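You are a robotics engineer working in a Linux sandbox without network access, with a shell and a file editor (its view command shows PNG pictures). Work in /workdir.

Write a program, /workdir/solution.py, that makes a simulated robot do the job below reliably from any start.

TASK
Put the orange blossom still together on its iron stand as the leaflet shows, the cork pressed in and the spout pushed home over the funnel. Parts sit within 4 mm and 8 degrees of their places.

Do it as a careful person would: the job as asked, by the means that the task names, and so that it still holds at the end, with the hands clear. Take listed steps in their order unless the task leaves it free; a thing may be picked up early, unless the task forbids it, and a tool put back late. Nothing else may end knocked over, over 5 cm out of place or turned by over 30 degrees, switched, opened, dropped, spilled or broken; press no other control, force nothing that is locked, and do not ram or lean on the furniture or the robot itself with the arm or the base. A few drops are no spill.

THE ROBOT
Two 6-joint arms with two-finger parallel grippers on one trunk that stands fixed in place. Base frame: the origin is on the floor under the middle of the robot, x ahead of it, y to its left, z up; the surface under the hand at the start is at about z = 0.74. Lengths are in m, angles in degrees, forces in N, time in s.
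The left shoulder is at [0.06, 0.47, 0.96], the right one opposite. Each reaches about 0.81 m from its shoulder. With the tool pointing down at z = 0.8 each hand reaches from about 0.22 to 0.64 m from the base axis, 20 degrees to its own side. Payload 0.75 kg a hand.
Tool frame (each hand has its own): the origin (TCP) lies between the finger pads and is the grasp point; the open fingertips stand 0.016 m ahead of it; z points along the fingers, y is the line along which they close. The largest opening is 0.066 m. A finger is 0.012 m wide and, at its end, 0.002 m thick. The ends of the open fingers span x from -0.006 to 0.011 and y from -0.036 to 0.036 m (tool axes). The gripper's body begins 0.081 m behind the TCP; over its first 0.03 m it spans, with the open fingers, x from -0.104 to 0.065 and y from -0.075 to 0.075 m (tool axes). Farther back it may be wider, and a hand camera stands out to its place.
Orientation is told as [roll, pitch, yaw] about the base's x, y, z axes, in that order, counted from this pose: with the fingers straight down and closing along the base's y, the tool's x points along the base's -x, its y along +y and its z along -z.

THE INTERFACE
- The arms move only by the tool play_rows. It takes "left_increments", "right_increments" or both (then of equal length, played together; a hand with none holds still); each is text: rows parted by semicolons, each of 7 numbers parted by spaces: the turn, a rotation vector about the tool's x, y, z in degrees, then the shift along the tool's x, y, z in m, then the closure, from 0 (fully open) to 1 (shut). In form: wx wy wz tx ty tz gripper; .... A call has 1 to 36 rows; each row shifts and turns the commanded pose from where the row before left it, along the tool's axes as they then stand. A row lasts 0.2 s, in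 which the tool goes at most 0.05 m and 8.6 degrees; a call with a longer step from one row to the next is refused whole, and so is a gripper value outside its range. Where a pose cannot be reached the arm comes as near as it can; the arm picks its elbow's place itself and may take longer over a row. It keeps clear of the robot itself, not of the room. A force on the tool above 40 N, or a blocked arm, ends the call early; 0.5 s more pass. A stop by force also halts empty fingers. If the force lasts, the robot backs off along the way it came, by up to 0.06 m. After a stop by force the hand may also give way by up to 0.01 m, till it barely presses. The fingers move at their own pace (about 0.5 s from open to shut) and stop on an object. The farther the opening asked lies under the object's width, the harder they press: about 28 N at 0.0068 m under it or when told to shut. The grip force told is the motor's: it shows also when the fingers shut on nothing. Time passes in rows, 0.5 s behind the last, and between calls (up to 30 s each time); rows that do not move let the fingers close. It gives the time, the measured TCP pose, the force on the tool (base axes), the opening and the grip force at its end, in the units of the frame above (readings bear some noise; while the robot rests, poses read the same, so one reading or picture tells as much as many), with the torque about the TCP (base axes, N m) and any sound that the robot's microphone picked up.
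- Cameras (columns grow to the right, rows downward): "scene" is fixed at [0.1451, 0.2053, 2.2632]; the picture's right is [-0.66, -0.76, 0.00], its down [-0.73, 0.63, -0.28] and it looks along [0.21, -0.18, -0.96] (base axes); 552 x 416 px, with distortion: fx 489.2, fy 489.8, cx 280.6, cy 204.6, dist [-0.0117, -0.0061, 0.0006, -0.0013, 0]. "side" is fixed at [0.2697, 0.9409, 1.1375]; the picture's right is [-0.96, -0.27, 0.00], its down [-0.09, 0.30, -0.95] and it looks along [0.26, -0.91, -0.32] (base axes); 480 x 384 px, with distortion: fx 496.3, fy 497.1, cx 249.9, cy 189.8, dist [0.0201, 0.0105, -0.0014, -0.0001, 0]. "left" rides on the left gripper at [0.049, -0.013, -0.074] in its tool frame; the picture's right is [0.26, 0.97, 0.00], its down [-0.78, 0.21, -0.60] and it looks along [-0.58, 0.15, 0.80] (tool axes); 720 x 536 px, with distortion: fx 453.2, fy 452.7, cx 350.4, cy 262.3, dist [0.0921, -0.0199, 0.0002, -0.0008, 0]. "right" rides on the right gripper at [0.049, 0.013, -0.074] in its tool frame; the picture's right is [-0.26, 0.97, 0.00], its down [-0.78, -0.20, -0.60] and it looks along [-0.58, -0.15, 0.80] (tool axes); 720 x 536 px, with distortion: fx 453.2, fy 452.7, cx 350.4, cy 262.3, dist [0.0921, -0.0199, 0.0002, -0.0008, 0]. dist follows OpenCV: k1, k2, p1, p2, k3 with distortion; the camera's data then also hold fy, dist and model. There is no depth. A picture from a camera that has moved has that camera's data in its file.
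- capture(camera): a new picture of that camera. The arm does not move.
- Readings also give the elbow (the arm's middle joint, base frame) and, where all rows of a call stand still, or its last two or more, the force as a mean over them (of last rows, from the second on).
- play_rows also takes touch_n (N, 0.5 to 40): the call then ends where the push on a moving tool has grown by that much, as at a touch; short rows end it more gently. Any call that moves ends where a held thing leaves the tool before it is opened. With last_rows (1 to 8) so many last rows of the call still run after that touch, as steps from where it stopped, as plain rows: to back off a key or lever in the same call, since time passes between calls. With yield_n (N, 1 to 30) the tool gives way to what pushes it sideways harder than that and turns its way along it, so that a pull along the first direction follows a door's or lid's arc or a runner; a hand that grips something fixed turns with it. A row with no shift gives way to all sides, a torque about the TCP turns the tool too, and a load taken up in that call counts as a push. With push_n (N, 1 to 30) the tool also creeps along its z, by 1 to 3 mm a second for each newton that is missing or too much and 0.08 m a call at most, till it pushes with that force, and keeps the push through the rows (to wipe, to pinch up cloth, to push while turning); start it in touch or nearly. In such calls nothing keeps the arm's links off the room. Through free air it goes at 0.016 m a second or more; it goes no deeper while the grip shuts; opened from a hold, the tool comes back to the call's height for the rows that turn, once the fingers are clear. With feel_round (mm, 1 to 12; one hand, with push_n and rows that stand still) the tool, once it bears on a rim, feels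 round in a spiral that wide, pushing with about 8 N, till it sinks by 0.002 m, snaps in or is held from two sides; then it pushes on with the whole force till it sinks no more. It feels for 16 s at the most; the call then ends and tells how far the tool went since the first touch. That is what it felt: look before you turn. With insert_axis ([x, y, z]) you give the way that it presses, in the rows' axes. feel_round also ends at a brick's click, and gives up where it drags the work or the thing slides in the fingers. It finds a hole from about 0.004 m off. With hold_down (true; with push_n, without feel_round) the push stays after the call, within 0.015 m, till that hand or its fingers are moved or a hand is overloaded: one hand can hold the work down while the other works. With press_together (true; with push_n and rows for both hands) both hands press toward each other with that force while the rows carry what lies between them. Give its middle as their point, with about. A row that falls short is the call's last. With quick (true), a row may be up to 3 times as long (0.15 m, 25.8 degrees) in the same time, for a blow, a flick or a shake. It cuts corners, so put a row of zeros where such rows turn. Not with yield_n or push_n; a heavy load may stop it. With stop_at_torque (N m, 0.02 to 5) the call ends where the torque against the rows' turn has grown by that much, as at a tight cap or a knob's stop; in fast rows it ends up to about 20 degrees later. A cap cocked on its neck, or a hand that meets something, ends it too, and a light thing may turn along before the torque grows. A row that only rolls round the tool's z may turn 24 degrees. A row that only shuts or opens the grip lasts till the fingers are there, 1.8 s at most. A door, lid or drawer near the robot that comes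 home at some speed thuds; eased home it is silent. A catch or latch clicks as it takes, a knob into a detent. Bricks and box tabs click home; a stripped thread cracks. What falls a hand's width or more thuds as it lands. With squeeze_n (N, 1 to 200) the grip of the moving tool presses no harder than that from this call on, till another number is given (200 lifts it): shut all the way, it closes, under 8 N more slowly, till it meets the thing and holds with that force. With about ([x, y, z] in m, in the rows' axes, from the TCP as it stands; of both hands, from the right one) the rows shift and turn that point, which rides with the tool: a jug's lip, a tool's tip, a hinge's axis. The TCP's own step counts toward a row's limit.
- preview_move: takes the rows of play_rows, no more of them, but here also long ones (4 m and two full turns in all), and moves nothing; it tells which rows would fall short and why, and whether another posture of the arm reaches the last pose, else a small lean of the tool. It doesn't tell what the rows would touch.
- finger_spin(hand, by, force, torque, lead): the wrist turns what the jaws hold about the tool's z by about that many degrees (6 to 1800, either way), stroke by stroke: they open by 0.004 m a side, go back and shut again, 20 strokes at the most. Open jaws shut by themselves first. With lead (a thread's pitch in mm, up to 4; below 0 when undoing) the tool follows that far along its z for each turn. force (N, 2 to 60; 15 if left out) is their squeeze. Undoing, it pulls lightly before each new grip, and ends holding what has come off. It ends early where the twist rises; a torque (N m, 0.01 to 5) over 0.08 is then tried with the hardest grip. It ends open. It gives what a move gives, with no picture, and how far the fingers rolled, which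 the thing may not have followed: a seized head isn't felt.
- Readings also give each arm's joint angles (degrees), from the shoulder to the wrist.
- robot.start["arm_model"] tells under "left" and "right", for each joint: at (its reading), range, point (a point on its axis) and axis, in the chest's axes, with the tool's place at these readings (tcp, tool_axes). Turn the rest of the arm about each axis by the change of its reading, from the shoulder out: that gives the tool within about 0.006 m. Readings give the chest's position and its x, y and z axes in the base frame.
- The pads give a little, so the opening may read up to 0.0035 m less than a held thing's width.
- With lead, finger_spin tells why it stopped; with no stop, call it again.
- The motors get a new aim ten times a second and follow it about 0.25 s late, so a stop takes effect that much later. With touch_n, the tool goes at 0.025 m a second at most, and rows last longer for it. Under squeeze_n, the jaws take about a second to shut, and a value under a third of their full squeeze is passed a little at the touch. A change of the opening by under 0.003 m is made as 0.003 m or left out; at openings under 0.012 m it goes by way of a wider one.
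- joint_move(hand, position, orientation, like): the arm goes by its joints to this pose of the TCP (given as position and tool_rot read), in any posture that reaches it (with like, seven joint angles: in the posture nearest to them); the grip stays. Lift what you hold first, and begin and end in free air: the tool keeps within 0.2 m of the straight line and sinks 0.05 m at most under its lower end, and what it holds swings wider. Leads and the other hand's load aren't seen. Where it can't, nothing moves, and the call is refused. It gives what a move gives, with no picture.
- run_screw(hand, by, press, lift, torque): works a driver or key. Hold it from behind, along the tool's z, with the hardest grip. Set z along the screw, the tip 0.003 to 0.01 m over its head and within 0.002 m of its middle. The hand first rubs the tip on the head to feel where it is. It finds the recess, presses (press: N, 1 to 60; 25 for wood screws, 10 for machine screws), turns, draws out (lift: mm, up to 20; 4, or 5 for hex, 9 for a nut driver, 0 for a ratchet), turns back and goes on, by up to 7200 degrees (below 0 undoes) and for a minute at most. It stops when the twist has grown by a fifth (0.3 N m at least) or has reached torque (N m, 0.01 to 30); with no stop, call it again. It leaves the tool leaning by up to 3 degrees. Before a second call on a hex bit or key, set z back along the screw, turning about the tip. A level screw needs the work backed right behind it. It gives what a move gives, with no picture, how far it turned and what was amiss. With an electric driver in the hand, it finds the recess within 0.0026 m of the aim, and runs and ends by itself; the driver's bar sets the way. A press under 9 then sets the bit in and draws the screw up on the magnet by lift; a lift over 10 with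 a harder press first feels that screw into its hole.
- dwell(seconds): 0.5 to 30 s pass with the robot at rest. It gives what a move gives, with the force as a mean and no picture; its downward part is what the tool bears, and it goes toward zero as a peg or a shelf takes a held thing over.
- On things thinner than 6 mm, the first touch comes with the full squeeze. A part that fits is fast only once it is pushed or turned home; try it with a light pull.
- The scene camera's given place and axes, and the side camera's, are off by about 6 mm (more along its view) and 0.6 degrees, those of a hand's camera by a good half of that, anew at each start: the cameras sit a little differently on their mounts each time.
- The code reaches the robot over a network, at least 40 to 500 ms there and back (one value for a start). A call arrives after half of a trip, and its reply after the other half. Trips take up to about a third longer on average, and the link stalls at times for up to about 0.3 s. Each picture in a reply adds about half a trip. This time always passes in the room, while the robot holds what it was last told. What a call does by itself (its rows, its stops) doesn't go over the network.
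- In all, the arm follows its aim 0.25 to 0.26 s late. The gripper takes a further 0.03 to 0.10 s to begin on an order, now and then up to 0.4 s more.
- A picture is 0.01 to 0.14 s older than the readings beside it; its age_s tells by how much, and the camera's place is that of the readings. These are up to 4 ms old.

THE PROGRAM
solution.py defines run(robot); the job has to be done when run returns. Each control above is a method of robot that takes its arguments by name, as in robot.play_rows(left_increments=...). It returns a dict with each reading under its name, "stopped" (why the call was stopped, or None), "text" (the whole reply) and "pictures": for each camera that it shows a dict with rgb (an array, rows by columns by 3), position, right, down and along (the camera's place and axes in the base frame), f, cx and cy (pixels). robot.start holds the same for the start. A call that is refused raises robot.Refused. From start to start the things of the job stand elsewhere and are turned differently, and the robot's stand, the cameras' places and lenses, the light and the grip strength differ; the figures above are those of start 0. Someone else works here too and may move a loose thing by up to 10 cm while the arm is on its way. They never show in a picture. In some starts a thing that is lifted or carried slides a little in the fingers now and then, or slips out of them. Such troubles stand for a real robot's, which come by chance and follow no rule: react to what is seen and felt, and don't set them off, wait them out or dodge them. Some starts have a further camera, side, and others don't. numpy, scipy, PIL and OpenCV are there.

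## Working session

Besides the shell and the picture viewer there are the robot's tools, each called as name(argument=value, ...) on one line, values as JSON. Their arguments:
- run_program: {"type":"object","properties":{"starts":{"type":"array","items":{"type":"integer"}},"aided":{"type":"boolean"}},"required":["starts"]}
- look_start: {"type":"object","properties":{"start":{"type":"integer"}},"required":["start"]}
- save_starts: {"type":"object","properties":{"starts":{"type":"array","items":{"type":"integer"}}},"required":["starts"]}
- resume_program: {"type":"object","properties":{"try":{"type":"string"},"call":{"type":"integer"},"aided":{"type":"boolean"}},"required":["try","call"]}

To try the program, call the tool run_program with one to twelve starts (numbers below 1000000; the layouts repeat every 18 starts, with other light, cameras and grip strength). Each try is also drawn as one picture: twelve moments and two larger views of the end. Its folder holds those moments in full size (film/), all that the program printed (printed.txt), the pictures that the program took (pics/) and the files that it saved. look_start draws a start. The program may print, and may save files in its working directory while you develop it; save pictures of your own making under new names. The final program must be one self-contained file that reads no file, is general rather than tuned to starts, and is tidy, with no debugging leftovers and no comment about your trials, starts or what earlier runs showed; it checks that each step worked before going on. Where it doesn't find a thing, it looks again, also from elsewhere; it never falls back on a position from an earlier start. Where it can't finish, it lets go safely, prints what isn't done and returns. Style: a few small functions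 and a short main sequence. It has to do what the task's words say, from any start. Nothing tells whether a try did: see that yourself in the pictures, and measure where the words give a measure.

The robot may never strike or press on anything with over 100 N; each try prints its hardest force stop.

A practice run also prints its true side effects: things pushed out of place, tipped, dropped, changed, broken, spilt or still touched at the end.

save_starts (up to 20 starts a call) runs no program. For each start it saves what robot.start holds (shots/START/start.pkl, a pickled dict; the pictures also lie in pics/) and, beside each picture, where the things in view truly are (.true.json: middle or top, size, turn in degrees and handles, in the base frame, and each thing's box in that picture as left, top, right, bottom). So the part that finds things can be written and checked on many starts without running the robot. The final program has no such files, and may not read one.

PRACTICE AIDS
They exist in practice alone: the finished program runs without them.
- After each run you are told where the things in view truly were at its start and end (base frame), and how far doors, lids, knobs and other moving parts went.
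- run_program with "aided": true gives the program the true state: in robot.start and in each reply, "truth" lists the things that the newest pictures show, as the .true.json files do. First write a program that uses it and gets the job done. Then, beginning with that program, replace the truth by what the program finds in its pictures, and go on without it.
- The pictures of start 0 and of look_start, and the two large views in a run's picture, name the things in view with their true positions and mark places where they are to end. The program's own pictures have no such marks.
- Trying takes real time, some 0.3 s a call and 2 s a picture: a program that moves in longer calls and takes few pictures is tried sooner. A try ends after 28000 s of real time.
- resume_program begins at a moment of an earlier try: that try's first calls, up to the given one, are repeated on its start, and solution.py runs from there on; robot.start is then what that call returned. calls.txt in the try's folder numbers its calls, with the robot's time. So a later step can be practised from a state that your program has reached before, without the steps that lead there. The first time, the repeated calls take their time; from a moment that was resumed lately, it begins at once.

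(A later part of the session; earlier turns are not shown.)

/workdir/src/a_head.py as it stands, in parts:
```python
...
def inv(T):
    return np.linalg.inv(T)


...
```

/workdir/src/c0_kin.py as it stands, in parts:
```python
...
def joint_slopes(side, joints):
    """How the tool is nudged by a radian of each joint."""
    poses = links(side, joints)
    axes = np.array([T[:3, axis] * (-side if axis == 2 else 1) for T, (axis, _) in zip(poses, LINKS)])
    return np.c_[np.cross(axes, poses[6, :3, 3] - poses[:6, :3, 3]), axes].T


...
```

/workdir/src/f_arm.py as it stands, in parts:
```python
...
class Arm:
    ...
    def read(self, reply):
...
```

```bash
cd /workdir && cat dev/hook.py dev/x4.py dev/fake.py dev/t24.py dev/mo.py dev/draw.py dev/base.py dev/ed.py dev/t31.py dev/t30.py
```

```text
import pickle,time,base64,zlib,traceback
np.set_printoptions(precision=1,suppress=True,linewidth=200,sign=' ')
class Dev:
    calls=0; pics=0; t0=time.time(); truth={}; clock=0; f=open('log.txt','w'); tape=[]; force={}; errs={}
def log(*a):
    print('%3d %4.0f'%(Dev.calls,Dev.clock),*a,file=Dev.f,flush=True)
class Rec:
    def __init__(s,r): s.r=r; s.start=r.start; s.Refused=r.Refused
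    def __getattr__(s,n):
        def f(**k):
            d=getattr(s.r,n)(**k); Dev.calls+=1; Dev.clock=d.get('clock',Dev.clock)
            if 'truth' in d and n=='capture': Dev.truth={TRUE_NAMES[t['name']]:t for t in (d['truth']['things'] if isinstance(d['truth'],dict) else d['truth']) if t['name'] in TRUE_NAMES}
            for h in('left','right'):
                if h+'_contact_force' in d: Dev.force[h]=np.array(d[h+'_contact_force'])
            for key in d:
                if 'sound' in key or 'heard' in key: log('SOUND',key,d[key])
            if d.get('stopped'): log('STOP',d['stopped'])
            Dev.last=d
            return d
        return f
def snapshot(b):
    T=b.doubt.things
    return dict(P=b.doubt.P.astype('f8'),things=[(T.index(t.parent) if t.parent else None,t.local) for t in T],lost={k:p.lost for k,p in b.parts.items()},
        arms=[dict(aim=a.aim,sag=a.sag,bare_sag=a.bare_sag,slack=a.slack,opening=a.opening,gap=a.gap,held=a.held and a.held.name,read=a.joints.read) for a in b.arms],
        top=getattr(b,'top',None),surveyed=b.surveyed,calls=Dev.calls,pics=Dev.pics)
def revive(b,s):
    while len(b.doubt.things)<len(s['things']): Thing(b.doubt)
    T=b.doubt.things; b.doubt.P=s['P'].copy()
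    for t,(p,l) in zip(T,s['things']): t.parent,t.local=(None if p is None else T[p]),l
    for k,v in s['lost'].items(): b.parts[k].lost=v
    for a,d in zip(b.arms,s['arms']):
        d=dict(d); a.joints.read=d.pop('read'); h=d.pop('held'); a.held=h and b.parts[h]; a.__dict__.update(d)
    b.top=s['top']; b.surveyed=s['surveyed']; Dev.calls=s['calls']; Dev.pics=s['pics']
def mark(b,name):
    pickle.dump(snapshot(b),open('snap_%04d.pkl'%Dev.calls,'wb')); log('=====',name); pickle.dump(Dev.tape,open('tape.pkl','wb'))
def _hook(b,arm,view,scores,shown,lost):
    Dev.pics+=1; sc=b.scenery(arm)
    im=overlay(view,sc[:-1],sc); nm=lambda t:getattr(t,'name','f')
    txt=' '.join('%s %.2f'%(nm(t)[:5],s) for t,s in scores.items())+''.join(' +'+p.name for p in lost if not p.lost)
    label(im,'%d %s '%(Dev.calls,arm.name[0])+txt); cv2.imwrite('o%04d.jpg'%Dev.calls,im,[1,85])
    extra=''
    if any(p.lost for p in lost): extra+=' LOST '+','.join(p.name for p in lost if p.lost)
    Dev.errs.update({k:1000*(b.parts[k].middle()-apply(b.parts[k].at,b.parts[k].shape.middle)+apply(b.parts[k].at,np.array(CENTRES[k])/1000)-t['centre']) for k,t in Dev.truth.items() if not b.parts[k].lost})
    p=getattr(Dev,'part',None)
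    if p is not None and p.name in Dev.truth and not p.lost:
        t=Dev.truth[p.name]; extra+=' | err %s tilt %.1f/%.1f'%(Dev.errs[p.name],angle(p.at[:3,2],UP),t['tilt'])
        if p.name in('cooler','spout','stand'): extra+=' yaw %.1f/%.1f'%(heading(p.at[:3,0]),t['yaw'])
        s=p.kind.support
        if s in Dev.errs and norm((p.middle()-b.parts[s].middle())[:2])<0.16:
            extra+=' rel %s'%(Dev.errs[p.name]-Dev.errs[s])
    if p is not None and p.kind.support and not p.lost:
        o=p.middle()-apply(b.parts[p.kind.support].at@p.kind.seat,p.shape.middle)
        if norm(o)<0.1: extra+=' off %s'%(1000*o)
    for a in b.arms:
        if a.held is not None: c=change(PAD,a.pad.local); extra+=' pad %s'%np.r_[c[:3]*1000,np.degrees(c[3:])]
    log('look',arm.name[0],txt+extra)
    pic=Dev.last['pictures'][arm.name]; cam=pose(pic['position'],np.c_[pic['right'],pic['down'],pic['along']])
    Dev.tape.append(('look',Dev.calls,arm.name,view.lens.at,{k:p.at for k,p in b.parts.items() if not p.lost},[f.at for a in b.arms for f in a.fingers],sc[-1].balls,
        {k:v for k,v in pic.items() if k!='rgb'},cam,links(arm.side,arm.joints.read)[6],{nm(t):s for t,s in scores.items()},Dev.truth,[a.held and a.held.name for a in b.arms]))
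    cv2.imwrite('r%04d.png'%Dev.calls,pic['rgb'][:,:,::-1])
Bench.hook=_hook
def _wrap(cls,name,after=None,before=None):
    f=getattr(cls,name) if cls else globals()[name]
    def g(*a,**k):
        if before: before(*a,**k)
        r=f(*a,**k)
        if after: after(r,*a,**k)
        return r
    if cls: setattr(cls,name,g)
    else: globals()[name]=g
def _followed(r,b,arm,path,**k):
    want=b.arms and arm.joints.parent.at@links(arm.side,path[-1])[6]@arm.tool.local; c=change(want,arm.tool.at)
    log('  go',arm.name[0],len(path),'at',np.round(arm.tool.at[:3,3]*1000).astype(int),'miss',c[:3]*1000,'%.1fd'%np.degrees(norm(c[3:])),'sag',arm.sag,'F',Dev.force[arm.name],'gap %.1f'%(arm.gap*1000))
_wrap(Bench,'follow',_followed)
def _played(r,b,paths,**k):
    for a,p in paths.items(): Dev.tape.append(('play',Dev.calls,a.name,joints_for(a.side,a.aim),a.joints.read.copy(),np.array(p)-a.joints.local,a.held and a.held.name,Dev.force[a.name],Dev.clock))
_wrap(Bench,'play',_played)
_wrap(Bench,'grip',lambda r,b,arm,*a,**k:log('grip',arm.name[0],'gap %.1f'%(arm.gap*1000),'force',Dev.last[arm.name+'_gripper_force']))
def _carry(b,part,leg):
    Dev.part=part; T=part.at@leg.grip; E=(leg.support.at if leg.support else UPRIGHT)@leg.local@leg.grip
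    log('LEG',part.name,leg.arm.name,'ease %.2f'%leg.ease,'to',leg.support.name if leg.support else leg.local[:2,3]*1000,'tilt %.0f az %.0f -> tilt %.0f az %.0f'%(angle(T[:3,2],-UP),heading(T[:3,2]),angle(E[:3,2],-UP),heading(E[:3,2])))
_wrap(None,'carry',None,_carry)
for _n in('take','lift','seat','set_down','let_go','inspect'): _wrap(None,_n,None,lambda b,*a,_n=_n,**k:mark(b,_n))
def begin(robot):
    r=Rec(robot); b=Bench(r)
    if 'SNAP' in globals(): revive(b,pickle.loads(zlib.decompress(base64.b64decode(SNAP))))
    return b
def run(robot):
    b=begin(robot)
    try:
        for a in b.arms: b.calibrate(a)
        survey(b); b.surveyed=True
        b.top=ConvexHull(np.vstack([p.skin() for p in b.parts.values() if not p.lost])[:,:2]).equations
        for name in ORDER:
            if name in('cork','spout'): continue
            p=Dev.part=b.parts[name]
            for _ in range(3):
                inspect(b,p); leg=Planner(b,p).plan(); carry(b,p,leg)
                if leg.support: break
    except Exception: log(traceback.format_exc())
    mark(b,'end')
class Fake:
    """kinematic stand-in for the robot"""
    class Refused(Exception): pass
    def __init__(s,n):
        s.start=pickle.load(open(f'/workdir/shots/{n}/start.pkl','rb')); s.T={h:read_pose(s.start,h) for h in('left','right')}; s.g={'left':0,'right':0}; s.calls=0; s.rows=0
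        s.truth={TRUE_NAMES[t['name']]:t for f in glob.glob(f'/workdir/shots/{n}/pics/*.true.json') for t in json.load(open(f))['things'] if t['name'] in TRUE_NAMES}
    def play_rows(s,**k):
        s.calls+=1
        for h in s.T:
            for r in k.get(h+'_increments','').split(';'):
                if r.strip():
                    v=np.array(r.split(),float); assert norm(v[:3])<=8.6 and norm(v[3:6])<=.05 and 0<=v[6]<=1,v
                    s.T[h]=s.T[h]@pose(v[3:6],Rotation.from_rotvec(v[:3],degrees=True).as_matrix()); s.g[h]=v[6]; s.rows+=1
        d={'stopped':None}
        for h,T in s.T.items():
            d[h+'_position']=T[:3,3]; d[h+'_tool_rot']=Rotation.from_matrix(T[:3,:3]@np.diag([-1.,1,-1])).as_euler('xyz',degrees=True); d[h+'_finger_gap']=0.066*(1-s.g[h])
        return d
def known(n):
    r=Fake(n); b=Bench(r); b.surveyed=True
    for k,t in r.truth.items(): p=b.parts[k]; p.put(None,true_pose(k,t),spread(1,1)); p.lost=False
    b.top=ConvexHull(np.vstack([p.skin() for p in b.parts.values()])[:,:2]).equations
    return b
exec(open('/workdir/dev/base.py').read()); exec(open('/workdir/dev/fake.py').read())
for n in map(int,sys.argv[1:]):
    b=known(n); out=[]; t0=time.time()
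    for name in ORDER:
        p=b.parts[name]; s=name[:4]
        for k in range(3):
            leg=Planner(b,p).plan(); T=(leg.support.at if leg.support else UPRIGHT)@leg.local@leg.grip
            s+=' %s%.2f/%d'%(leg.arm.name[0].upper(),leg.ease,round(angle(T[:3,2],-UP)))
            p.put(leg.support,leg.local,0)
            if leg.support: break
        out.append(s)
    print(n,'%.0fs'%(time.time()-t0),' | '.join(out),flush=True)
import sys,cv2,numpy as np,glob
d=glob.glob('/workdir/runs/%s*'%sys.argv[1])[0]; sc=float(sys.argv[2]); ims=[cv2.imread('%s/o%04d.jpg'%(d,int(n))) for n in sys.argv[3:]]
ims=[cv2.resize(i,None,fx=sc,fy=sc,interpolation=cv2.INTER_AREA) for i in ims]; cols=min(len(ims),2 if sc>0.7 else 3 if sc>0.5 else 4)
while len(ims)%cols: ims.append(0*ims[0])
cv2.imwrite('/workdir/v/m.png',np.vstack([np.hstack(ims[r:r+cols]) for r in range(0,len(ims),cols)]))
TRUE_NAMES={'iron stand':'stand','copper boiler':'boiler','blossom pan':'pan','sieve disc':'sieve','cork ring':'ring','copper cooler':'cooler','copper lid':'lid','blossom water bottle':'bottle','tin funnel':'funnel','spout pipe':'spout','cork stopper':'cork','stopper block':'cork block','funnel block':'funnel block'}
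CENTRES={'stand':(0,0,8.4),'boiler':(0,0,50),'pan':(0,0,36.5),'sieve':(0,0,15.5),'ring':(0,0,5),'cooler':(5,0,52.5),'lid':(0,0,25),'bottle':(0,0,52),'funnel':(0,0,23),'spout':(43,0,-10),'cork':(0,0,13.5),'cork block':(0,0,9),'funnel block':(0,0,11)}
def true_pose(name,t):
    c=np.array(t['centre']); Y=turn(2,t['yaw'])
    R=Y@turn(0,90) if name=='spout' else turn(0,180) if name=='cork' else turn(2,180)@turn(1,62) if t['tilt']>30 else Y
    return pose(c)@R@inv(mm(*CENTRES[name]))
def overlay(view,things,others,scale=1,rot=True):
    im=np.clip(255*(view.rgb/255)**0.75,0,255).astype(np.uint8)[:,:,::-1].copy()
    if scale!=1: im=cv2.resize(im,None,fx=scale,fy=scale,interpolation=cv2.INTER_CUBIC)
    for t in things:
        try: e=Edges(view,t,others,6/scale)
        except Exception: continue
        if not e.length: continue
        tr=e.pulls(*e.search(3),1.2)[1]
        for p,g in zip(e.pixels()[0],tr):
            cv2.circle(im,tuple(np.round(((p+.5)*scale-.5)*16).astype(int)),14,(0,255,0) if g>0.4 else (255,0,255),-1,cv2.LINE_AA,4)
    return im[::-1,::-1].copy() if rot else im
def label(im,t,row=0):
    cv2.putText(im,t,(3,14+15*row),0,0.45,(0,0,0),3); cv2.putText(im,t,(3,14+15*row),0,0.45,(0,255,255),1); return im
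def sheet(fn,ims,cols):
    H=max(i.shape[0] for i in ims); W=max(i.shape[1] for i in ims)
    ims=[cv2.copyMakeBorder(i,0,H-i.shape[0],0,W-i.shape[1],0) for i in ims]
    while len(ims)%cols: ims.append(np.zeros_like(ims[0]))
    cv2.imwrite(fn,np.vstack([np.hstack(ims[r:r+cols]) for r in range(0,len(ims),cols)]))
import glob,pickle,json,time,os,sys
exec(''.join(open(f).read() for f in sorted(glob.glob('/workdir/src/*.py'))))
exec(open('/workdir/dev/draw.py').read())
def sub(f,a,b):
    f='/workdir/'+f; s=open(f).read(); assert s.count(a)==1,(f,s.count(a),a); open(f,'w').write(s.replace(a,b))
exec(open('/workdir/dev/base.py').read())
np.set_printoptions(precision=1,suppress=True,linewidth=200,sign=' ',floatmode='fixed')
T=pickle.load(open('/workdir/runs/015_start17/tape.pkl','rb'))
for t in T:
    if t[0]=='look' and t[1] in(20,89,90,100,155,156,215,249,270,271,280,281,290,291,300,301,308,313,360,405): print(t[1],*['%s %.1f/%.1f'%(k,heading(t[4][k][:3,0]),angle(t[4][k][:3,2],UP)) for k in('stand','boiler','pan','cooler')])
exec(open('/workdir/dev/base.py').read()); exec(open('/workdir/dev/fake.py').read())
b=known(17)
for p in b.parts.values(): p.put(None,shifted(p.at,(0,0,-1)),0)
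around,height,tilt,way,spin=grid(range(0,360,10),[15,19,23],range(30,151,15),(90,),(0,180))
for x,y in ((0.47,0.0),(0.5,0.0),(0.5,0.04),(0.5,-0.04),(0.53,0)):
  for yaw in (70,90,110,130):
    b.parts['stand'].put(None,pose((x,y,TABLE))@turn(2,yaw)@mm(60,0,0),0)
    for n in ORDER[:5]: p=b.parts[n]; p.put(b.parts[p.kind.support],p.kind.seat,0)
    p=b.parts['cork']; p.put(None,pose((0.42,-0.3,TABLE))@p.kind.rests[0],0); pl=Planner(b,p); s=pl.seating(); a=b.arms[1]
    out=' '.join('%d:%.1f/%.1f'%(t,*(max(0,s[a][(tilt==t)&(spin==k)].max()) for k in(0,180))) for t in range(30,151,15))
    # brace
    c=b.parts['cooler']; room=Room(b,[c]); az,tl,sp=grid((-30,-15,0,15,30),(45,60,75,90),(0,180))
    G=c.at@turn(2,az)@mm(-57,0,34)@pointing(0,tl,sp)@mm(0,0,-16); e=ease_of(a,G,WIDEST,room)
    print(x,y,yaw,out,'| brace',' '.join('%d:%.1f'%(t,max(0,e[(az==0)&(tl==t)].max())) for t in(45,60,75,90)))
for a in b.arms: print(' '.join('%d:%.1f/%.1f'%(t,*(max(0,pl.taking[a][(tilt==t)&(spin==k)].max()) for k in(0,180))) for t in range(30,151,15)))
p.put(None,pose((0.42,-0.3,TABLE))@p.kind.rests[1],0); pl=Planner(b,p); a=b.arms[1]
print('lying',' '.join('%d:%.1f/%.1f'%(t,*(max(0,pl.taking[a][(tilt==t)&(spin==k)].max()) for k in(0,180))) for t in range(30,151,15)))
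```

View /workdir/start0/pics/000_scene.png

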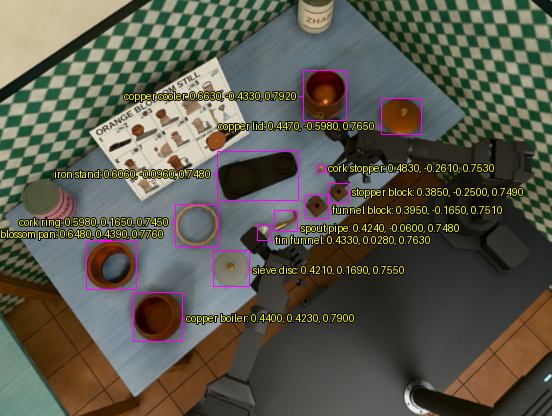

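```bash
cd /workdir && cat > dev/t32.py <<'E'
exec(open('/workdir/dev/base.py').read())
np.set_printoptions(precision=2,suppress=True,linewidth=200,sign=' ')
T=pickle.load(open('/workdir/runs/015_start17/tape.pkl','rb'))
for name,side in(('left',1),('right',-1)):
    A=[];y=[]
    for t in T:
        if t[0]=='play' and t[2]==name:
            lag=np.radians(t[3]-t[4]); Ji=np.linalg.inv(joint_slopes(side,t[4])).T
            A.append(np.c_[-Ji[:3]*lag,Ji[:3]]); y.append(t[7])
    A=np.vstack(A);y=np.hstack(y); k=np.linalg.lstsq(A,y,rcond=None)[0]; print(name,len(y)//3,k,'rms',(A@k-y).std(),y.std())
E
OMP_NUM_THREADS=1 python3 dev/t32.py; cat dev/x2.py dev/xlib.py; ls runs/011_start1; cat runs/011_start1/printed.txt | cut -c1-200 | head -40
```

```text
left 160 [ 15.16  47.32  38.89 -46.44 -67.9   -8.66  -0.32  -0.04   0.18   0.15  -0.07   0.43] rms 2.871516207903878 4.188303607592816
right 138 [ 31.46  46.81  33.8  -60.22 -57.35   4.18   0.12  -0.45   0.44   0.27   0.18   0.02] rms 2.7918970542251933 4.3310179470643675

P=np.array([0.44,0.08,1.04])
TR=aim('right',P,0.33,pointing(75,50))
TS=[(pose(P)@R@pose((0,0,0.09)),g) for R,g in ((pointing(-15,30),0),(pointing(-15,30),0.9),(pointing(-15,30,-90),0),(pointing(-15,30,90),0.9),(pointing(-100,85),0),(pointing(-15,80),0))]
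def run(robot):
    L,R=A(robot,'left'),A(robot,'right'); pics=[]
    R.go(pose((0.3,-0.4,1.08))@pointing(0,0)); R.go(TR)
    for T,g in TS:
        L.g=g; L.go(T); d=L.go(T); pics.append((d,robot.capture(camera='right')))
    pickle.dump((0,pics,robot.start),open('log.pkl','wb'))
import pickle
def toolpose(r,n): return pose(r[n+'_position'],Rotation.from_euler('xyz',r[n+'_tool_rot'],degrees=True).as_matrix()@np.diag([-1.,1,-1]))
class A:
    def __init__(s,robot,n): s.r=robot; s.n=n; s.side=1 if n=='left' else -1; s.cmd=toolpose(robot.start,n); s.g=0
    def play(s,poses,**k):
        rows=[]
        for T in poses:
            D=inv(s.cmd)@T; s.cmd=T
            rows.append(' '.join('%.6f'%v for v in [*Rotation.from_matrix(D[:3,:3]).as_rotvec(degrees=True),*D[:3,3],s.g]))
        for i in range(0,len(rows),36): d=s.r.play_rows(**{s.n+'_increments':'; '.join(rows[i:i+36])},**k)
        s.d=d; return d
    def go(s,T,v=0.04,**k):
        c=change(s.cmd,T); n=int(max(1,np.ceil(norm(c[:3])/v),np.ceil(np.degrees(norm(c[3:]))/8)))
        return s.play(between(s.cmd,T,np.arange(1,n+1)/n),**k)
def mount(n):
    s=-1 if n=='left' else 1
    return frame((-0.5774,-s*0.1528,0.802),(-s*0.2563,0.9666,0),(0.0487,s*0.013,-0.0737))
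def aim(n,target,dist,R,uv=(350,200)):
    C=R@mount(n); ray=unit([(uv[0]-350.4)/453,(uv[1]-262.3)/453,1]); return shifted(R,np.array(target)-C[:3,3]-C[:3,:3]@ray*dist)
calls.txt
film
film.png
log.pkl
pics
printed.txt
solution.py
```

```bash
cd /workdir && grep -n "LEG\|=====" runs/015_start17/log.txt | awk '{printf "%s ", $0; if (NR%3==0) print ""}' | cut -c1-260 | head -30; sed -n '/LEG funnel/,$p' runs/015_start17/log.txt | cut -c1-230 | head -70
```

```text
15: 16   53 ===== inspect 27: 27   78 LEG boiler left ease 0.95 to stand tilt 20 az -140 -> tilt 20 az -53 28: 27   78 ===== take 
36: 35   95 ===== lift 40: 38   98 ===== seat 86: 85  161 ===== let_go 
91: 90  167 ===== inspect 95: 93  181 LEG pan left ease 1.00 to boiler tilt 20 az -75 -> tilt 20 az -123 96: 93  181 ===== take 
107:103  196 ===== lift 111:106  200 ===== seat 156:151  254 ===== let_go 
161:156  260 ===== inspect 165:159  272 LEG sieve left ease 0.84 to pan tilt 25 az 90 -> tilt 25 az -14 166:159  272 ===== take 
179:172  296 ===== lift 182:174  298 ===== seat 217:210  352 ===== let_go 
222:215  358 ===== inspect 226:218  371 LEG ring left ease 1.00 to pan tilt 20 az -179 -> tilt 20 az -113 227:218  371 ===== take 
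235:225  382 ===== lift 239:228  385 ===== seat 256:244  414 ===== let_go 
261:249  420 ===== inspect 265:252  433 LEG cooler right ease 0.46 to pan tilt 40 az -81 -> tilt 40 az 15 266:252  433 ===== take 
277:262  451 ===== lift 281:265  454 ===== seat 325:308  506 ===== let_go 
330:313  513 ===== inspect 334:316  527 LEG lid right ease 1.00 to cooler tilt 50 az 92 -> tilt 50 az 64 335:316  527 ===== take 
344:325  546 ===== lift 347:327  548 ===== seat 375:355  588 ===== let_go 
380:360  594 ===== inspect 384:363  604 LEG bottle right ease 1.00 to stand tilt 20 az 90 -> tilt 20 az 67 385:363  604 ===== take 
395:372  621 ===== lift 399:375  624 ===== seat 425:400  663 ===== let_go 
430:405  668 ===== inspect 434:408  684 LEG funnel right ease 0.79 to bottle tilt 40 az 20 -> tilt 38 az 12 435:408  684 ===== take 
446:418  703 ===== lift 449:420  705 ===== seat 474:444  738 ===== let_go 
480:449  745 ===== end 
408  684 LEG funnel right ease 0.79 to bottle tilt 40 az 20 -> tilt 38 az 12
408  684 ===== take
409  694   go r 34 at [ 623 -153  825] miss [-1.5  1.4  1.4] 0.3d sag [-0.3 -0.7  1.2 -0.5 -1.2  0.5] F [ 1.3  1.2  2.1] gap 66.0
410  694 look r funne 0.78 stand 0.49 | err [ 7.4 -2.7  0.1] tilt 0.4/0.0 rel [-1.3  0.2  1. ]
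411  696   go r 3 at [ 641 -148  800] miss [-0.3 -0.1 -2.2] 0.2d sag [-0.3 -0.9  1.1 -0.9 -1.   0.7] F [-7.4 -4.2  1.9] gap 66.0
412  696 look r funne 0.84 | err [ 7.4 -2.7 -0.1] tilt 0.4/0.0 rel [-1.2  0.2  0.8]
413  698   go r 4 at [ 654 -144  784] miss [-0.2 -1.  -0.9] 0.0d sag [-0.2 -0.8  0.8 -0.9 -0.8  0.8] F [-6.3 -3.3  1.9] gap 66.0
414  699   go r 1 at [ 656 -144  786] miss [ 1.3 -0.9  0.5] 0.2d sag [-0.1 -1.   1.3 -1.  -1.2  1. ] F [-7.6 -6.2  2.2] gap 66.0
415  700   go r 1 at [ 655 -143  784] miss [ 0.5  0.5 -0.8] 0.2d sag [-0.1 -1.1  1.4 -0.8 -1.   0.9] F [ 5.5  4.5 -2.1] gap 66.0
416  700   go r 1 at [ 653 -144  782] miss [-1.3 -0.2 -2.9] 0.1d sag [-0.1 -1.2  1.  -0.7 -0.6  0.8] F [ 7.3  4.5 -2.6] gap 66.0
417  701   go r 1 at [ 653 -144  782] miss [-1.6 -0.6 -3.1] 0.3d sag [-0.2 -1.3  0.7 -0.6 -0.5  0.7] F [-1.  -1.1 -2.4] gap 66.0
418  703 grip r gap 51.1 force 32.7
418  703 ===== lift
419  705   go r 6 at [ 652 -143  807] miss [-2.1  0.1 -7.4] 0.8d sag [-0.2 -1.9  0.8 -1.2 -0.7  1.1] F [ 0.6  0.6 -3.6] gap 51.1
420  705 look r funne 0.86 | err [ 7.2 -2.6 -0.5] tilt 0.8/1.0 rel [-1.5  0.3  0.4] pad [ 2.8  0.2 -0.8 -0.1 -0.2 -0.1]
420  705 ===== seat
421  712   go r 27 at [ 506 -122  935] miss [ 1.6 -0.8 13.7] 1.8d sag [-0.2 -0.5  0.5  0.  -0.5 -0.1] F [ 0.1  0.7  1.3] gap 51.1
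422  717   go l 22 at [350 -26 982] miss [ 0.7 -4.6 -1.2] 1.1d sag [-0.1 -0.7  0.8  0.1 -0.7 -0.2] F [-1.6  6.1 -0.8] gap 65.8
423  717 look l pan 0.70 f 0.66 coole 0.74 f 0.76 stand 0.79 bottl 0.72 funne 0.64 lid 0.57 | err [ 5.5 -2.4  1.1] tilt 4.4/5.0 rel [-3.   0.5  2.4] off [ 1.2 -4.9 55.2] pad [ 2.   0.1  0.4 -0.7  0.6 -0.6]
424  717 look r funne 0.83 stand 0.85 pan 0.64 funne 0.69 coole 0.65 spout 0.88 cork  0.83 | err [ 7.8 -4.   0.6] tilt 5.0/5.0 rel [-0.1 -1.3  1.8] off [ 4.1 -6.7 54.7] pad [ 2.5  0.1 -0.4  0.2  1.  -0.5]
425  720   go r 3 at [ 504 -120  903] miss [ 1.1 -1.7 -0.7] 0.2d sag [ 0.1 -0.5  0.3 -0.2 -0.2  0.4] F [-4.2 -4.8  0.1] gap 51.1
426  721   go r 1 at [ 503 -118  903] miss [ 0.2  1.2  0.2] 0.2d sag [-0.  -0.6  0.6 -0.3 -0.4  0.6] F [-4.4 -4.8 -0.1] gap 51.1
427  724   go l 11 at [311 -64 941] miss [-0.1 -2.6 -1. ] 0.4d sag [-0.2 -1.1  1.2  0.1 -0.5  0. ] F [ 0.7 -0.3  1.3] gap 65.8
428  724 look l coole 0.73 stand 0.54 f 0.49 pan 0.70 lid 0.75 funne 0.66 bottl 0.65 boile 0.59 f 0.69 | err [ 7.7 -2.7 -0.8] tilt 4.8/5.0 rel [-0.3  0.   0.6] off [  1.    1.3  25.5] pad [ 2.3  0.1 -0.1  0.4  1.1 -0.4]
429  724 look r funne 0.85 stand 0.81 pan 0.59 funne 0.75 | err [ 8.5 -3.3 -0.6] tilt 4.6/5.0 rel [ 0.8 -0.6  0.9] off [  2.    0.7  25.7] pad [ 2.4  0.1 -0.2  0.6  0.8 -0.6]
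430  726   go r 1 at [ 503 -118  898] miss [ 0.4  0.1  1.6] 0.3d sag [ 0.  -0.5  0.6 -0.4 -0.3  0.8] F [ 1.1  0.4  1.3] gap 51.1
431  727   go r 1 at [ 502 -118  895] miss [-0.2  0.3 -1.2] 0.2d sag [-0.1 -0.6  0.6 -0.1 -0.3  0.4] F [ 0.1 -1.6  1.4] gap 51.1
432  727 look l coole 0.71 stand 0.56 f 0.49 pan 0.69 lid 0.76 funne 0.67 bottl 0.69 boile 0.63 f 0.65 | err [ 8.1 -2.7 -0.4] tilt 4.0/4.0 rel [ 0.3  0.1  1.1] off [ 0.5 -0.9 16.9] pad [ 2.3  0.1 -0.1  0.7  0.8 -0.5]
433  727 look r funne 0.86 stand 0.82 funne 0.73 pan 0.61 | err [ 8.  -2.9 -0.1] tilt 4.0/4.0 rel [ 0.3 -0.2  1.4] off [ 0.6 -1.2 17.3] pad [ 2.4  0.2 -0.2  0.7  0.6 -0.7]
434  729   go r 1 at [ 502 -118  894] miss [-0.4 -0.7 -1.9] 0.4d sag [-0.  -0.7  0.4 -0.1 -0.1  0.7] F [-3.5 -5.5  0.5] gap 51.1
435  730   go r 1 at [ 501 -116  896] miss [-1.5  1.1 -0.3] 0.5d sag [-0.4 -0.8  0.4  0.4 -0.5 -0.3] F [-0.8 -2.  -2. ] gap 51.1
436  731   go r 1 at [ 501 -117  895] miss [-1.1 -0.1 -1. ] 0.5d sag [-0.4 -0.9  0.6 -0.2 -0.9  0.2] F [-0.1  0.8 -1. ] gap 51.1
437  731   go r 1 at [ 503 -117  896] miss [ 1.   0.5  0.4] 0.3d sag [-0.4 -0.9  0.7  0.1 -0.7 -0.1] F [ 3.4  4.6 -0.6] gap 51.1
438  732   go r 1 at [ 502 -118  895] miss [ 0.2 -0.1 -0.5] 0.1d sag [-0.3 -1.   0.7  0.1 -0.6 -0. ] F [ 2.   3.1 -1.6] gap 51.1
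439  732 look l coole 0.71 stand 0.57 f 0.50 pan 0.69 funne 0.68 lid 0.78 boile 0.64 bottl 0.73 f 0.63 | err [ 8.2 -3.5 -0.8] tilt 4.0/4.0 rel [ 0.5 -0.7  0.9] off [ 0.8 -1.  17.7] pad [ 2.3  0.2 -0.1  0.7  0.7 -0.6]
440  732 look r funne 0.86 stand 0.78 funne 0.73 pan 0.65 | err [ 8.4 -2.7 -0.5] tilt 3.9/4.0 rel [ 0.8  0.1  1.2] off [ 1.  -1.2 18. ] pad [ 2.4  0.2 -0.2  0.7  0.6 -0.8]
441  735   go r 3 at [ 503 -117  892] miss [ 1.9 -0.1  5.1] 0.7d sag [-0.1 -0.5  0.7 -0.1 -0.2  0.6] F [ 1.8  0.6  4.1] gap 51.1
442  736   go r 5 at [ 505 -116  892] miss [  4.    0.7  12.9] 1.6d sag [ 0.1  0.7  0.8  0.7  0.   0.5] F [-2.7 -3.9 11.8] gap 51.1
443  738   go r 6 at [ 505 -115  892] miss [  4.2   1.   15.3] 1.6d sag [ 0.2  1.9  1.2  1.  -0.   0.8] F [-2.2 -4.3 19.8] gap 51.1
444  738 look l stand 0.59 coole 0.69 f 0.52 pan 0.69 funne 0.66 lid 0.80 boile 0.62 bottl 0.72 f 0.61 | err [ 7.9 -2.8 -1.1] tilt 3.6/3.0 rel [ 0.2 -0.   0.6] off [  4.4   1.5  14.5] pad [ 2.3  0.2 -0.   0.7  0.7 -0.7]
444  738 ===== let_go
446  742 SOUND heard thud
446  742 grip r gap 62.1 force 0.2
447  745   go r 12 at [ 478 -122  945] miss [ 3.8 -1.2  2.6] 0.6d sag [ 0.2 -1.2  0.8 -0.4 -0.   0.7] F [ 4.3  4.6 -0.6] gap 62.1
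448  745 look l f 0.62 stand 0.59 coole 0.70 pan 0.68 funne 0.28 lid 0.78 f 0.87 boile 0.64 bottl 0.75 | err [  90.9 -103.2  107.9] tilt 3.4/180.0 rel [  83.1 -100.3  109.9] off [  4.3   2.   14.7]
449  745 look r funne 0.11 stand 0.70 pan 0.69 funne 0.84 boile 0.67 coole 0.63 bottl 0.89 spout 0.78 cork  0.82 | err [  90.4 -103.   108.2] tilt 3.2/180.0 rel [  82.8 -100.2  109.9] off [  4.3   2.1  14.7]
449  745 ===== end
```

```bash
cd /workdir && cat > dev/t32.py <<'E'
exec(open('/workdir/dev/base.py').read())
np.set_printoptions(precision=2,suppress=True,linewidth=200,sign=' ')
T=pickle.load(open('/workdir/runs/015_start17/tape.pkl','rb'))
A=[];y=[]
for name,side in(('left',1),('right',-1)):
    P=[t for t in T if t[0]=='play' and t[2]==name]
    for a,b in zip(P,P[1:]):
        if abs(a[4]-b[4]).max()<3:
            lag=np.radians((b[3]-b[4])-(a[3]-a[4])); Ji=np.linalg.inv(joint_slopes(side,b[4])).T
            A.append(-Ji[:3]*lag); y.append(b[7]-a[7])
A=np.vstack(A);y=np.hstack(y); k=np.linalg.lstsq(A,y,rcond=None)[0]; print(len(y)//3,k,'rms',(A@k-y).std(),y.std(), np.sqrt(np.diag(np.linalg.inv(A.T@A)))*(A@k-y).std())
for c in ([0,1,2],[0,1,2,4],[0,1,2,3,4]):
    k=np.linalg.lstsq(A[:,c],y,rcond=None)[0]; print(k,(A[:,c]@k-y).std())
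E
OMP_NUM_THREADS=1 python3 dev/t32.py; cat dev/x1.py; cat runs/010_start1/printed.txt | cut -c1-220 | head -30
```

```text
199 [  42.59   50.05   71.1   -70.1  -128.31   12.1 ] rms 3.5091733918641514 4.859603338547351 [ 41.7    4.14   4.12  23.76  10.68  15.97]
[ 37.58  44.15  40.08] 3.958447531101762
[  52.27   49.79   71.8  -131.52] 3.5358840048175675
[  49.35   49.93   71.3   -62.05 -128.15] 3.5108597161637793
import pickle
def toolpose(r,n): return pose(r[n+'_position'],Rotation.from_euler('xyz',r[n+'_tool_rot'],degrees=True).as_matrix()@np.diag([-1.,1,-1]))
class A:
    def __init__(s,robot,n): s.r=robot; s.n=n; s.side=1 if n=='left' else -1; s.cmd=toolpose(robot.start,n); s.g=0
    def play(s,poses,**k):
        rows=[]
        for T in poses:
            D=inv(s.cmd)@T; s.cmd=T
            rows.append(' '.join('%.6f'%v for v in [*Rotation.from_matrix(D[:3,:3]).as_rotvec(degrees=True),*D[:3,3],s.g]))
        for i in range(0,len(rows),36): d=s.r.play_rows(**{s.n+'_increments':'; '.join(rows[i:i+36])},**k)
        s.d=d; return d
    def go(s,T,v=0.04,**k):
        c=change(s.cmd,T); n=int(max(1,np.ceil(norm(c[:3])/v),np.ceil(np.degrees(norm(c[3:]))/8)))
        return s.play(between(s.cmd,T,np.arange(1,n+1)/n),**k)
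def run(robot):
    L,R=A(robot,'left'),A(robot,'right'); log=[]; pics=[]
    R.go(pose((0.3,-0.5,1.08))@pointing(0,0))
    for T in (pose((0.5,0.05,0.93))@pointing(-45,40),pose((0.42,0.45,0.95))@pointing(0,10),pose((0.5,0.1,0.97))@pointing(0,90,90)):
        L.go(T); q0=joints_for(1,T)
        for u in [0,.3,.6,.9,1.2,1.5,2,2.5,3,2.7,2.4,2.1,1.8,1.5,1.2,.9,.6,.3,0,-.5,-1,-1.5,-2,-3,-2.5,-2,-1.5,-1,-.5,0,.5,1,-2,2,2,2]:
            q=q0+u*np.array([1,-1,1,1,1,1]); d=L.go(links(1,q)[6]); log.append((q,{k:v for k,v in d.items() if k.startswith('left') or k in('clock','stopped')}))
        L.go(T)
    # the left gripper as the right camera sees it
    R.go(pose((0.40,-0.17,1.0))@pointing(60,60))
    for T,g in ((pose((0.5,0.08,0.97))@pointing(-30,40),0),(pose((0.5,0.08,0.97))@pointing(-30,40),0.9),(pose((0.5,0.08,0.97))@pointing(-30,40,90),0),(pose((0.48,0.06,1.0))@pointing(-90,75),0),(pose((0.48,0.08,0.97))@pointing(-30,30,-90),0.9)):
        L.g=g; L.go(T); d=L.go(T); pics.append((d,robot.capture(camera='right')))
    pickle.dump((log,pics,robot.start),open('log.pkl','wb'))
```

```bash
cd /workdir && for d in runs/006_start8 runs/007_start8 runs/008_start5 runs/009_start6; do echo "== $d"; tail -n 32 $d/solution.py | cut -c1-200 | tail -n 22; cat $d/printed.txt | cut -c1-170 | tail -n 14; done 2>&1 | head -120
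```

```text
== runs/006_start8
    return {t['name']:t for t in d['truth']}
def run(robot):
    a=Arm(robot,'right'); L=Arm(robot,'left')
    L.go([0.3,0.35,1.08],rpy(0,0,0))
    c=np.array([0.633,-0.125]); az=31; g=c+0.052*np.array([np.sin(np.radians(az)),-np.cos(np.radians(az))])
    R=ori(az,30)
    a.go([0.5,-0.2,1.0],R,g=0.4)
    a.go([*(g-0.008*R[:2,2]),0.83],R); robot.capture(camera='right')
    a.go([*(g-0.008*R[:2,2]),0.79],R); robot.capture(camera='right')
    d=a.go([*(g-0.008*R[:2,2]),0.745],R,step=0.004,touch_n=6); print(d['text']); robot.capture(camera='right')
    a.cp=a.p.copy(); a.cR=a.R.copy()
    d=a.go(a.cp,a.cR,g=1); print(d['text']); robot.capture(camera='right')
    for i in range(7):
        d=a.go(a.cp+[-0.004,0.01,0],a.cR); print(d['right_finger_gap'],d['right_torque'])
    c=robot.capture(camera='right'); print(things(c).get('iron stand'))
    for i in range(5):
        d=a.go(a.cp+[0,0,0.01],a.cR); print(d['right_finger_gap'],d['right_torque'])
    c=robot.capture(camera='right'); print(things(c).get('iron stand'))
    c=robot.capture(camera='side')
    d=a.go(a.cp+[0,0,-0.05],a.cR,step=0.01)
    d=a.go(a.cp,a.cR,g=0.4)
    d=a.go(a.cp+[-0.05,-0.03,0.1],a.cR)
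right cmd [ 0.6289 -0.1002  0.7731] [  0.3 -30.1  30.4] got [ 0.635  -0.1238  0.7649] [-0.7, -28.7, 29.8] F [-1.5 -8.7 -1.6] stop None t 16.7 []
0.0046 [0.0, -0.25, -0.08]
right cmd [ 0.6289 -0.1002  0.7831] [  0.3 -30.1  30.4] got [ 0.6327 -0.1237  0.765 ] [-0.6, -27.8, 29.6] F [ 0.8 -6.8 -4.8] stop None t 17.5 []
0.0048 [-0.12, -0.22, -0.23]
right cmd [ 0.6289 -0.1002  0.7931] [  0.3 -30.1  30.4] got [ 0.6305 -0.1235  0.7651] [-0.5, -27.1, 29.4] F [ 3.9 -3.7 -5.2] stop None t 18.2 []
0.0048 [-0.04, -0.2, -0.27]
right cmd [ 0.6289 -0.1002  0.8031] [  0.3 -30.1  30.4] got [ 0.6274 -0.1236  0.7652] [-0.4, -26.2, 29.4] F [ 6.7 -0.9 -7.8] stop None t 19.0 []
0.005 [-0.07, -0.23, -0.34]
right cmd [ 0.6289 -0.1002  0.8131] [  0.3 -30.1  30.4] got [ 0.6234 -0.1236  0.7654] [-0.3, -24.9, 29.4] F [  2.4  -2.8 -10.9] stop None t 19.8 []
0.0053 [-0.06, -0.32, -0.28]
{'name': 'iron stand', 'centre': [0.592, -0.018, 0.749], 'size': [0.26, 0.127, 0.017], 'yaw': 99.0, 'tilt': 0, 'foot_top_z': [0.74, 0.757]}
right cmd [ 0.6289 -0.1002  0.7631] [  0.3 -30.1  30.4] got [ 0.6327 -0.1165  0.7653] [-0.2, -28.8, 29.8] F [-2.7 -7.2 -1.2] stop None t 21.7 []
right cmd [ 0.6289 -0.1002  0.7631] [  0.3 -30.1  30.4] got [ 0.6267 -0.1035  0.7664] [-0.1, -29.4, 30.8] F [-5.5 -3.9  2.2] stop None t 22.6 []
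right cmd [ 0.5789 -0.1302  0.8631] [  0.3 -30.1  30.4] got [ 0.5772 -0.1331  0.8521] [0.0, -28.7, 30.6] F [ 6.7  4.1 -2.3] stop None t 23.8 []
== runs/007_start8
    t,C=cam_in_tool(robot,n)
    ray=np.array([(uv[0]-350.4)/453.2,(uv[1]-262.3)/452.7,1]); ray/=np.linalg.norm(ray)
    return np.array(target)-R@(t+C@ray*dist)
def things(d):
    return {t['name']:t for t in d['truth']}
def run(robot):
    a=Arm(robot,'right'); L=Arm(robot,'left')
    L.go([0.3,0.35,1.08],rpy(0,0,0))
    c=np.array([0.633,-0.125]); az=31; g=c+0.052*np.array([np.sin(np.radians(az)),-np.cos(np.radians(az))])
    R=ori(az,30)
    a.go([0.5,-0.2,1.0],R,g=0.4)
    a.go([*(g-0.008*R[:2,2]),0.83],R)
    a.go([*(g-0.008*R[:2,2]),0.79],R)
    d=a.go([*(g-0.008*R[:2,2]),0.745],R,step=0.004,touch_n=6); print(d['text'])
    a.cp=a.p.copy(); a.cR=a.R.copy()
    d=a.go(a.cp,a.cR,g=1); print(d['text'])
    for i in range(7):
        d=a.go(a.cp+[-0.02,0.004,0],a.cR@np.eye(3),step=0.01); print(d['right_finger_gap'],d['right_torque'])
        c=robot.capture(camera='scene'); t=things(c).get('iron stand'); print(t['centre'],t['yaw'])
    d=a.go(a.p,a.cR,g=1)
    d=a.go(a.cp,a.cR,g=0.7)
    d=a.go(a.cp+[0,0,0.15],a.cR)
0.0073 [-0.19, 0.2, -0.38]
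[0.579, -0.062, 0.748] 88.0
right cmd [ 0.5573 -0.1501  0.7631] [  0.3 -30.2  30.4] got [ 0.5696 -0.1673  0.7652] [0.3, -30.2, 28.6] F [14.6  0.   0.7] stop None t 16.2 []
0.008 [-0.18, 0.17, -0.32]
[0.567, -0.058, 0.748] 85.0
right cmd [ 0.5373 -0.1461  0.7631] [  0.3 -30.2  30.4] got [ 0.5492 -0.1632  0.7655] [0.6, -30.2, 28.2] F [16.3  1.5 -0.9] stop None t 17.4 []
0.0086 [-0.17, 0.19, -0.37]
[0.554, -0.053, 0.748] 81.0
right cmd [ 0.5173 -0.1421  0.7631] [  0.3 -30.2  30.4] got [ 0.5284 -0.1583  0.7657] [0.8, -30.0, 27.8] F [12.8  1.1  0.3] stop None t 18.6 []
0.0095 [-0.12, 0.24, -0.51]
[0.54, -0.049, 0.748] 77.0
right cmd [ 0.5284 -0.1583  0.7657] [  0.3 -30.2  30.4] got [ 0.5284 -0.1586  0.7657] [1.3, -30.0, 28.8] F [10.9 10.2  1.3] stop None t 19.5 []
right cmd [ 0.5284 -0.1583  0.7657] [  0.3 -30.2  30.4] got [ 0.527  -0.1606  0.7644] [0.1, -29.5, 31.0] F [ 3.3  4.  -0.7] stop None t 20.5 []
right cmd [ 0.5284 -0.1583  0.9157] [  0.3 -30.2  30.4] got [ 0.5258 -0.1632  0.9021] [-0.3, -27.9, 31.0] F [-0.8 -0.4 -3.5] stop None t 21.8 []
== runs/008_start5
        cam=p+R@[0.05,0,-0.08]
        for k,v in T.items():
            rad={'boiler':.075,'pan':.075,'cooler':.1,'bottle':.03,'lid':.07,'funnel':.03}.get(k,0); top=2*v[2]-0.74
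            if np.linalg.norm(p[:2]-v[:2])<rad+0.05 and p[2]<top+0.03 or np.linalg.norm(cam[:2]-v[:2])<rad+0.08 and cam[2]<top+0.035: print('near',k); return
        if p[2]<0.775 or cam[2]<0.785: print('low'); return
        if np.linalg.norm(p[:2]-a.cp[:2])>0.01:
            a.go([*a.cp[:2],max(a.cp[2],0.93)],a.cR); a.go([*p[:2],max(p[2],0.93)],R)
        d=a.go(p,R); c=robot.capture(camera=n); log.append((n,name,d,c))
        if any('out of reach' in k for k in d): print('SHORT'); a.cp=a.p.copy(); a.cR=a.R.copy()
    last=None
    for s in plan:
        if last and s[0]!=last:
            a=A[last]; a.go([*a.cp[:2],max(a.cp[2],0.95)],a.cR); a.go([0.25,0.5 if last=='left' else -0.5,1.08],rpy(0,0,0))
        shot(*s); last=s[0]
    pickle.dump(log,open('log.pkl','wb'))
def run(robot):
    survey(robot,[('left','boiler',0.25,0,0),('left','boiler',0.2,-50,40,0,(350,170)),('left','pan',0.25,0,5),('left','pan',0.2,-35,45,0,(350,170)),('left','pan',0.2,-20,30,60),
     ('left','ring',0.22,0,10),('left','ring',0.17,0,35,0,(350,130)),('left','disc',0.17,0,0),('left','disc',0.16,-20,42,0,(350,130)),('left','pipe',0.13,0,-10),('left','pipe',0.14,0,35,0,(350,150)),
     ('left','stand',0.26,0,20),('left','stand',0.22,0,40,0,(350,100)),
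     ('right','lid',0.2,0,0),('right','lid',0.18,40,45,0,(350,150)),('right','stopper',0.12,0,10),('right','stopper',0.13,20,38,0,(350,130)),('right','funnel',0.14,0,5),('right','funnel',0.14,0,45),
     ('right','bottle',0.17,0,10),('right','bottle',0.18,20,48),('right','cooler',0.26,0,10),('right','cooler',0.2,0,25),('right','cooler',0.22,-25,45),('right','cooler',0.22,25,45),('right','cooler',
     ('right','stand',0.26,0,10),('right','stand',0.18,0,25)])
right cmd [ 0.5323 -0.3167  0.9313] [  0.  -10.   15.7] got [ 0.5322 -0.318   0.9337] [0.4, -10.3, 15.8] F [-6.2 -2.7 -0.9] stop None t 64.9 []
near cooler
near cooler
near cooler
right cmd [ 0.5323 -0.3167  0.9313] [  0.  -10.   15.7] got [ 0.5324 -0.3179  0.9338] [0.4, -10.3, 15.8] F [-5.6 -1.5 -1.3] stop None t 65.9 []
right cmd [ 0.5638 -0.2712  0.93  ] [ 23.7  -8.3 -56. ] got [ 0.5653 -0.2725  0.9372] [24.1, -8.0, -56.0] F [0.2 1.2 2.5] stop None t 68.3 []
right cmd [ 0.5638 -0.2712  0.8979] [ 23.7  -8.3 -56. ] got [ 0.5646 -0.271   0.9051] [24.1, -8.1, -56.1] F [-0.1 -0.2  2.6] stop None t 69.2 []
right cmd [ 0.5638 -0.2712  0.93  ] [ 23.7  -8.3 -56. ] got [ 0.5611 -0.2723  0.9113] [21.9, -7.7, -55.9] F [ 0.7 -0.8 -3.3] stop None t 70.1 []
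right cmd [ 0.5672 -0.3735  0.93  ] [-23.7  -8.3  87.5] got [ 0.5663 -0.3712  0.9162] [-21.9, -8.5, 87.2] F [ 6.9  1.6 -0.6] stop None t 74.3 []
right cmd [ 0.5672 -0.3735  0.8865] [-23.7  -8.3  87.5] got [ 0.568  -0.3711  0.8947] [-24.1, -9.0, 87.8] F [0.3 0.7 2. ] stop None t 75.3 []
right cmd [ 0.5672 -0.3735  0.93  ] [-23.7  -8.3  87.5] got [ 0.5635 -0.3714  0.9129] [-21.7, -8.6, 87.6] F [ 0.9 -0.2 -3.3] stop None t 76.5 []
right cmd [ 0.4283 -0.1072  0.93  ] [  0.  -10.   42.4] got [ 0.4272 -0.1095  0.9321] [-0.5, -10.4, 42.8] F [-4.7 -4.1 -1.2] stop None t 78.7 []
right cmd [ 0.4283 -0.1072  0.8873] [  0.  -10.   42.4] got [ 0.429  -0.1062  0.8951] [-0.2, -10.5, 42.6] F [-0.9  1.3  2.1] stop None t 79.8 []
near bottle
== runs/009_start6
        d=a.go(p,R); c=robot.capture(camera=n); log.append((n,name,d,c))
        if any('out of reach' in k for k in d): print('SHORT'); a.cp=a.p.copy(); a.cR=a.R.copy()
        return True
    last=None
    for s in plan:
        if last and s[0]!=last:
            a=A[last]; a.go([*a.cp[:2],max(a.cp[2],0.95)],a.cR); a.go([0.25,0.5 if last=='left' else -0.5,1.08],rpy(0,0,0))
        last=s[0]
```

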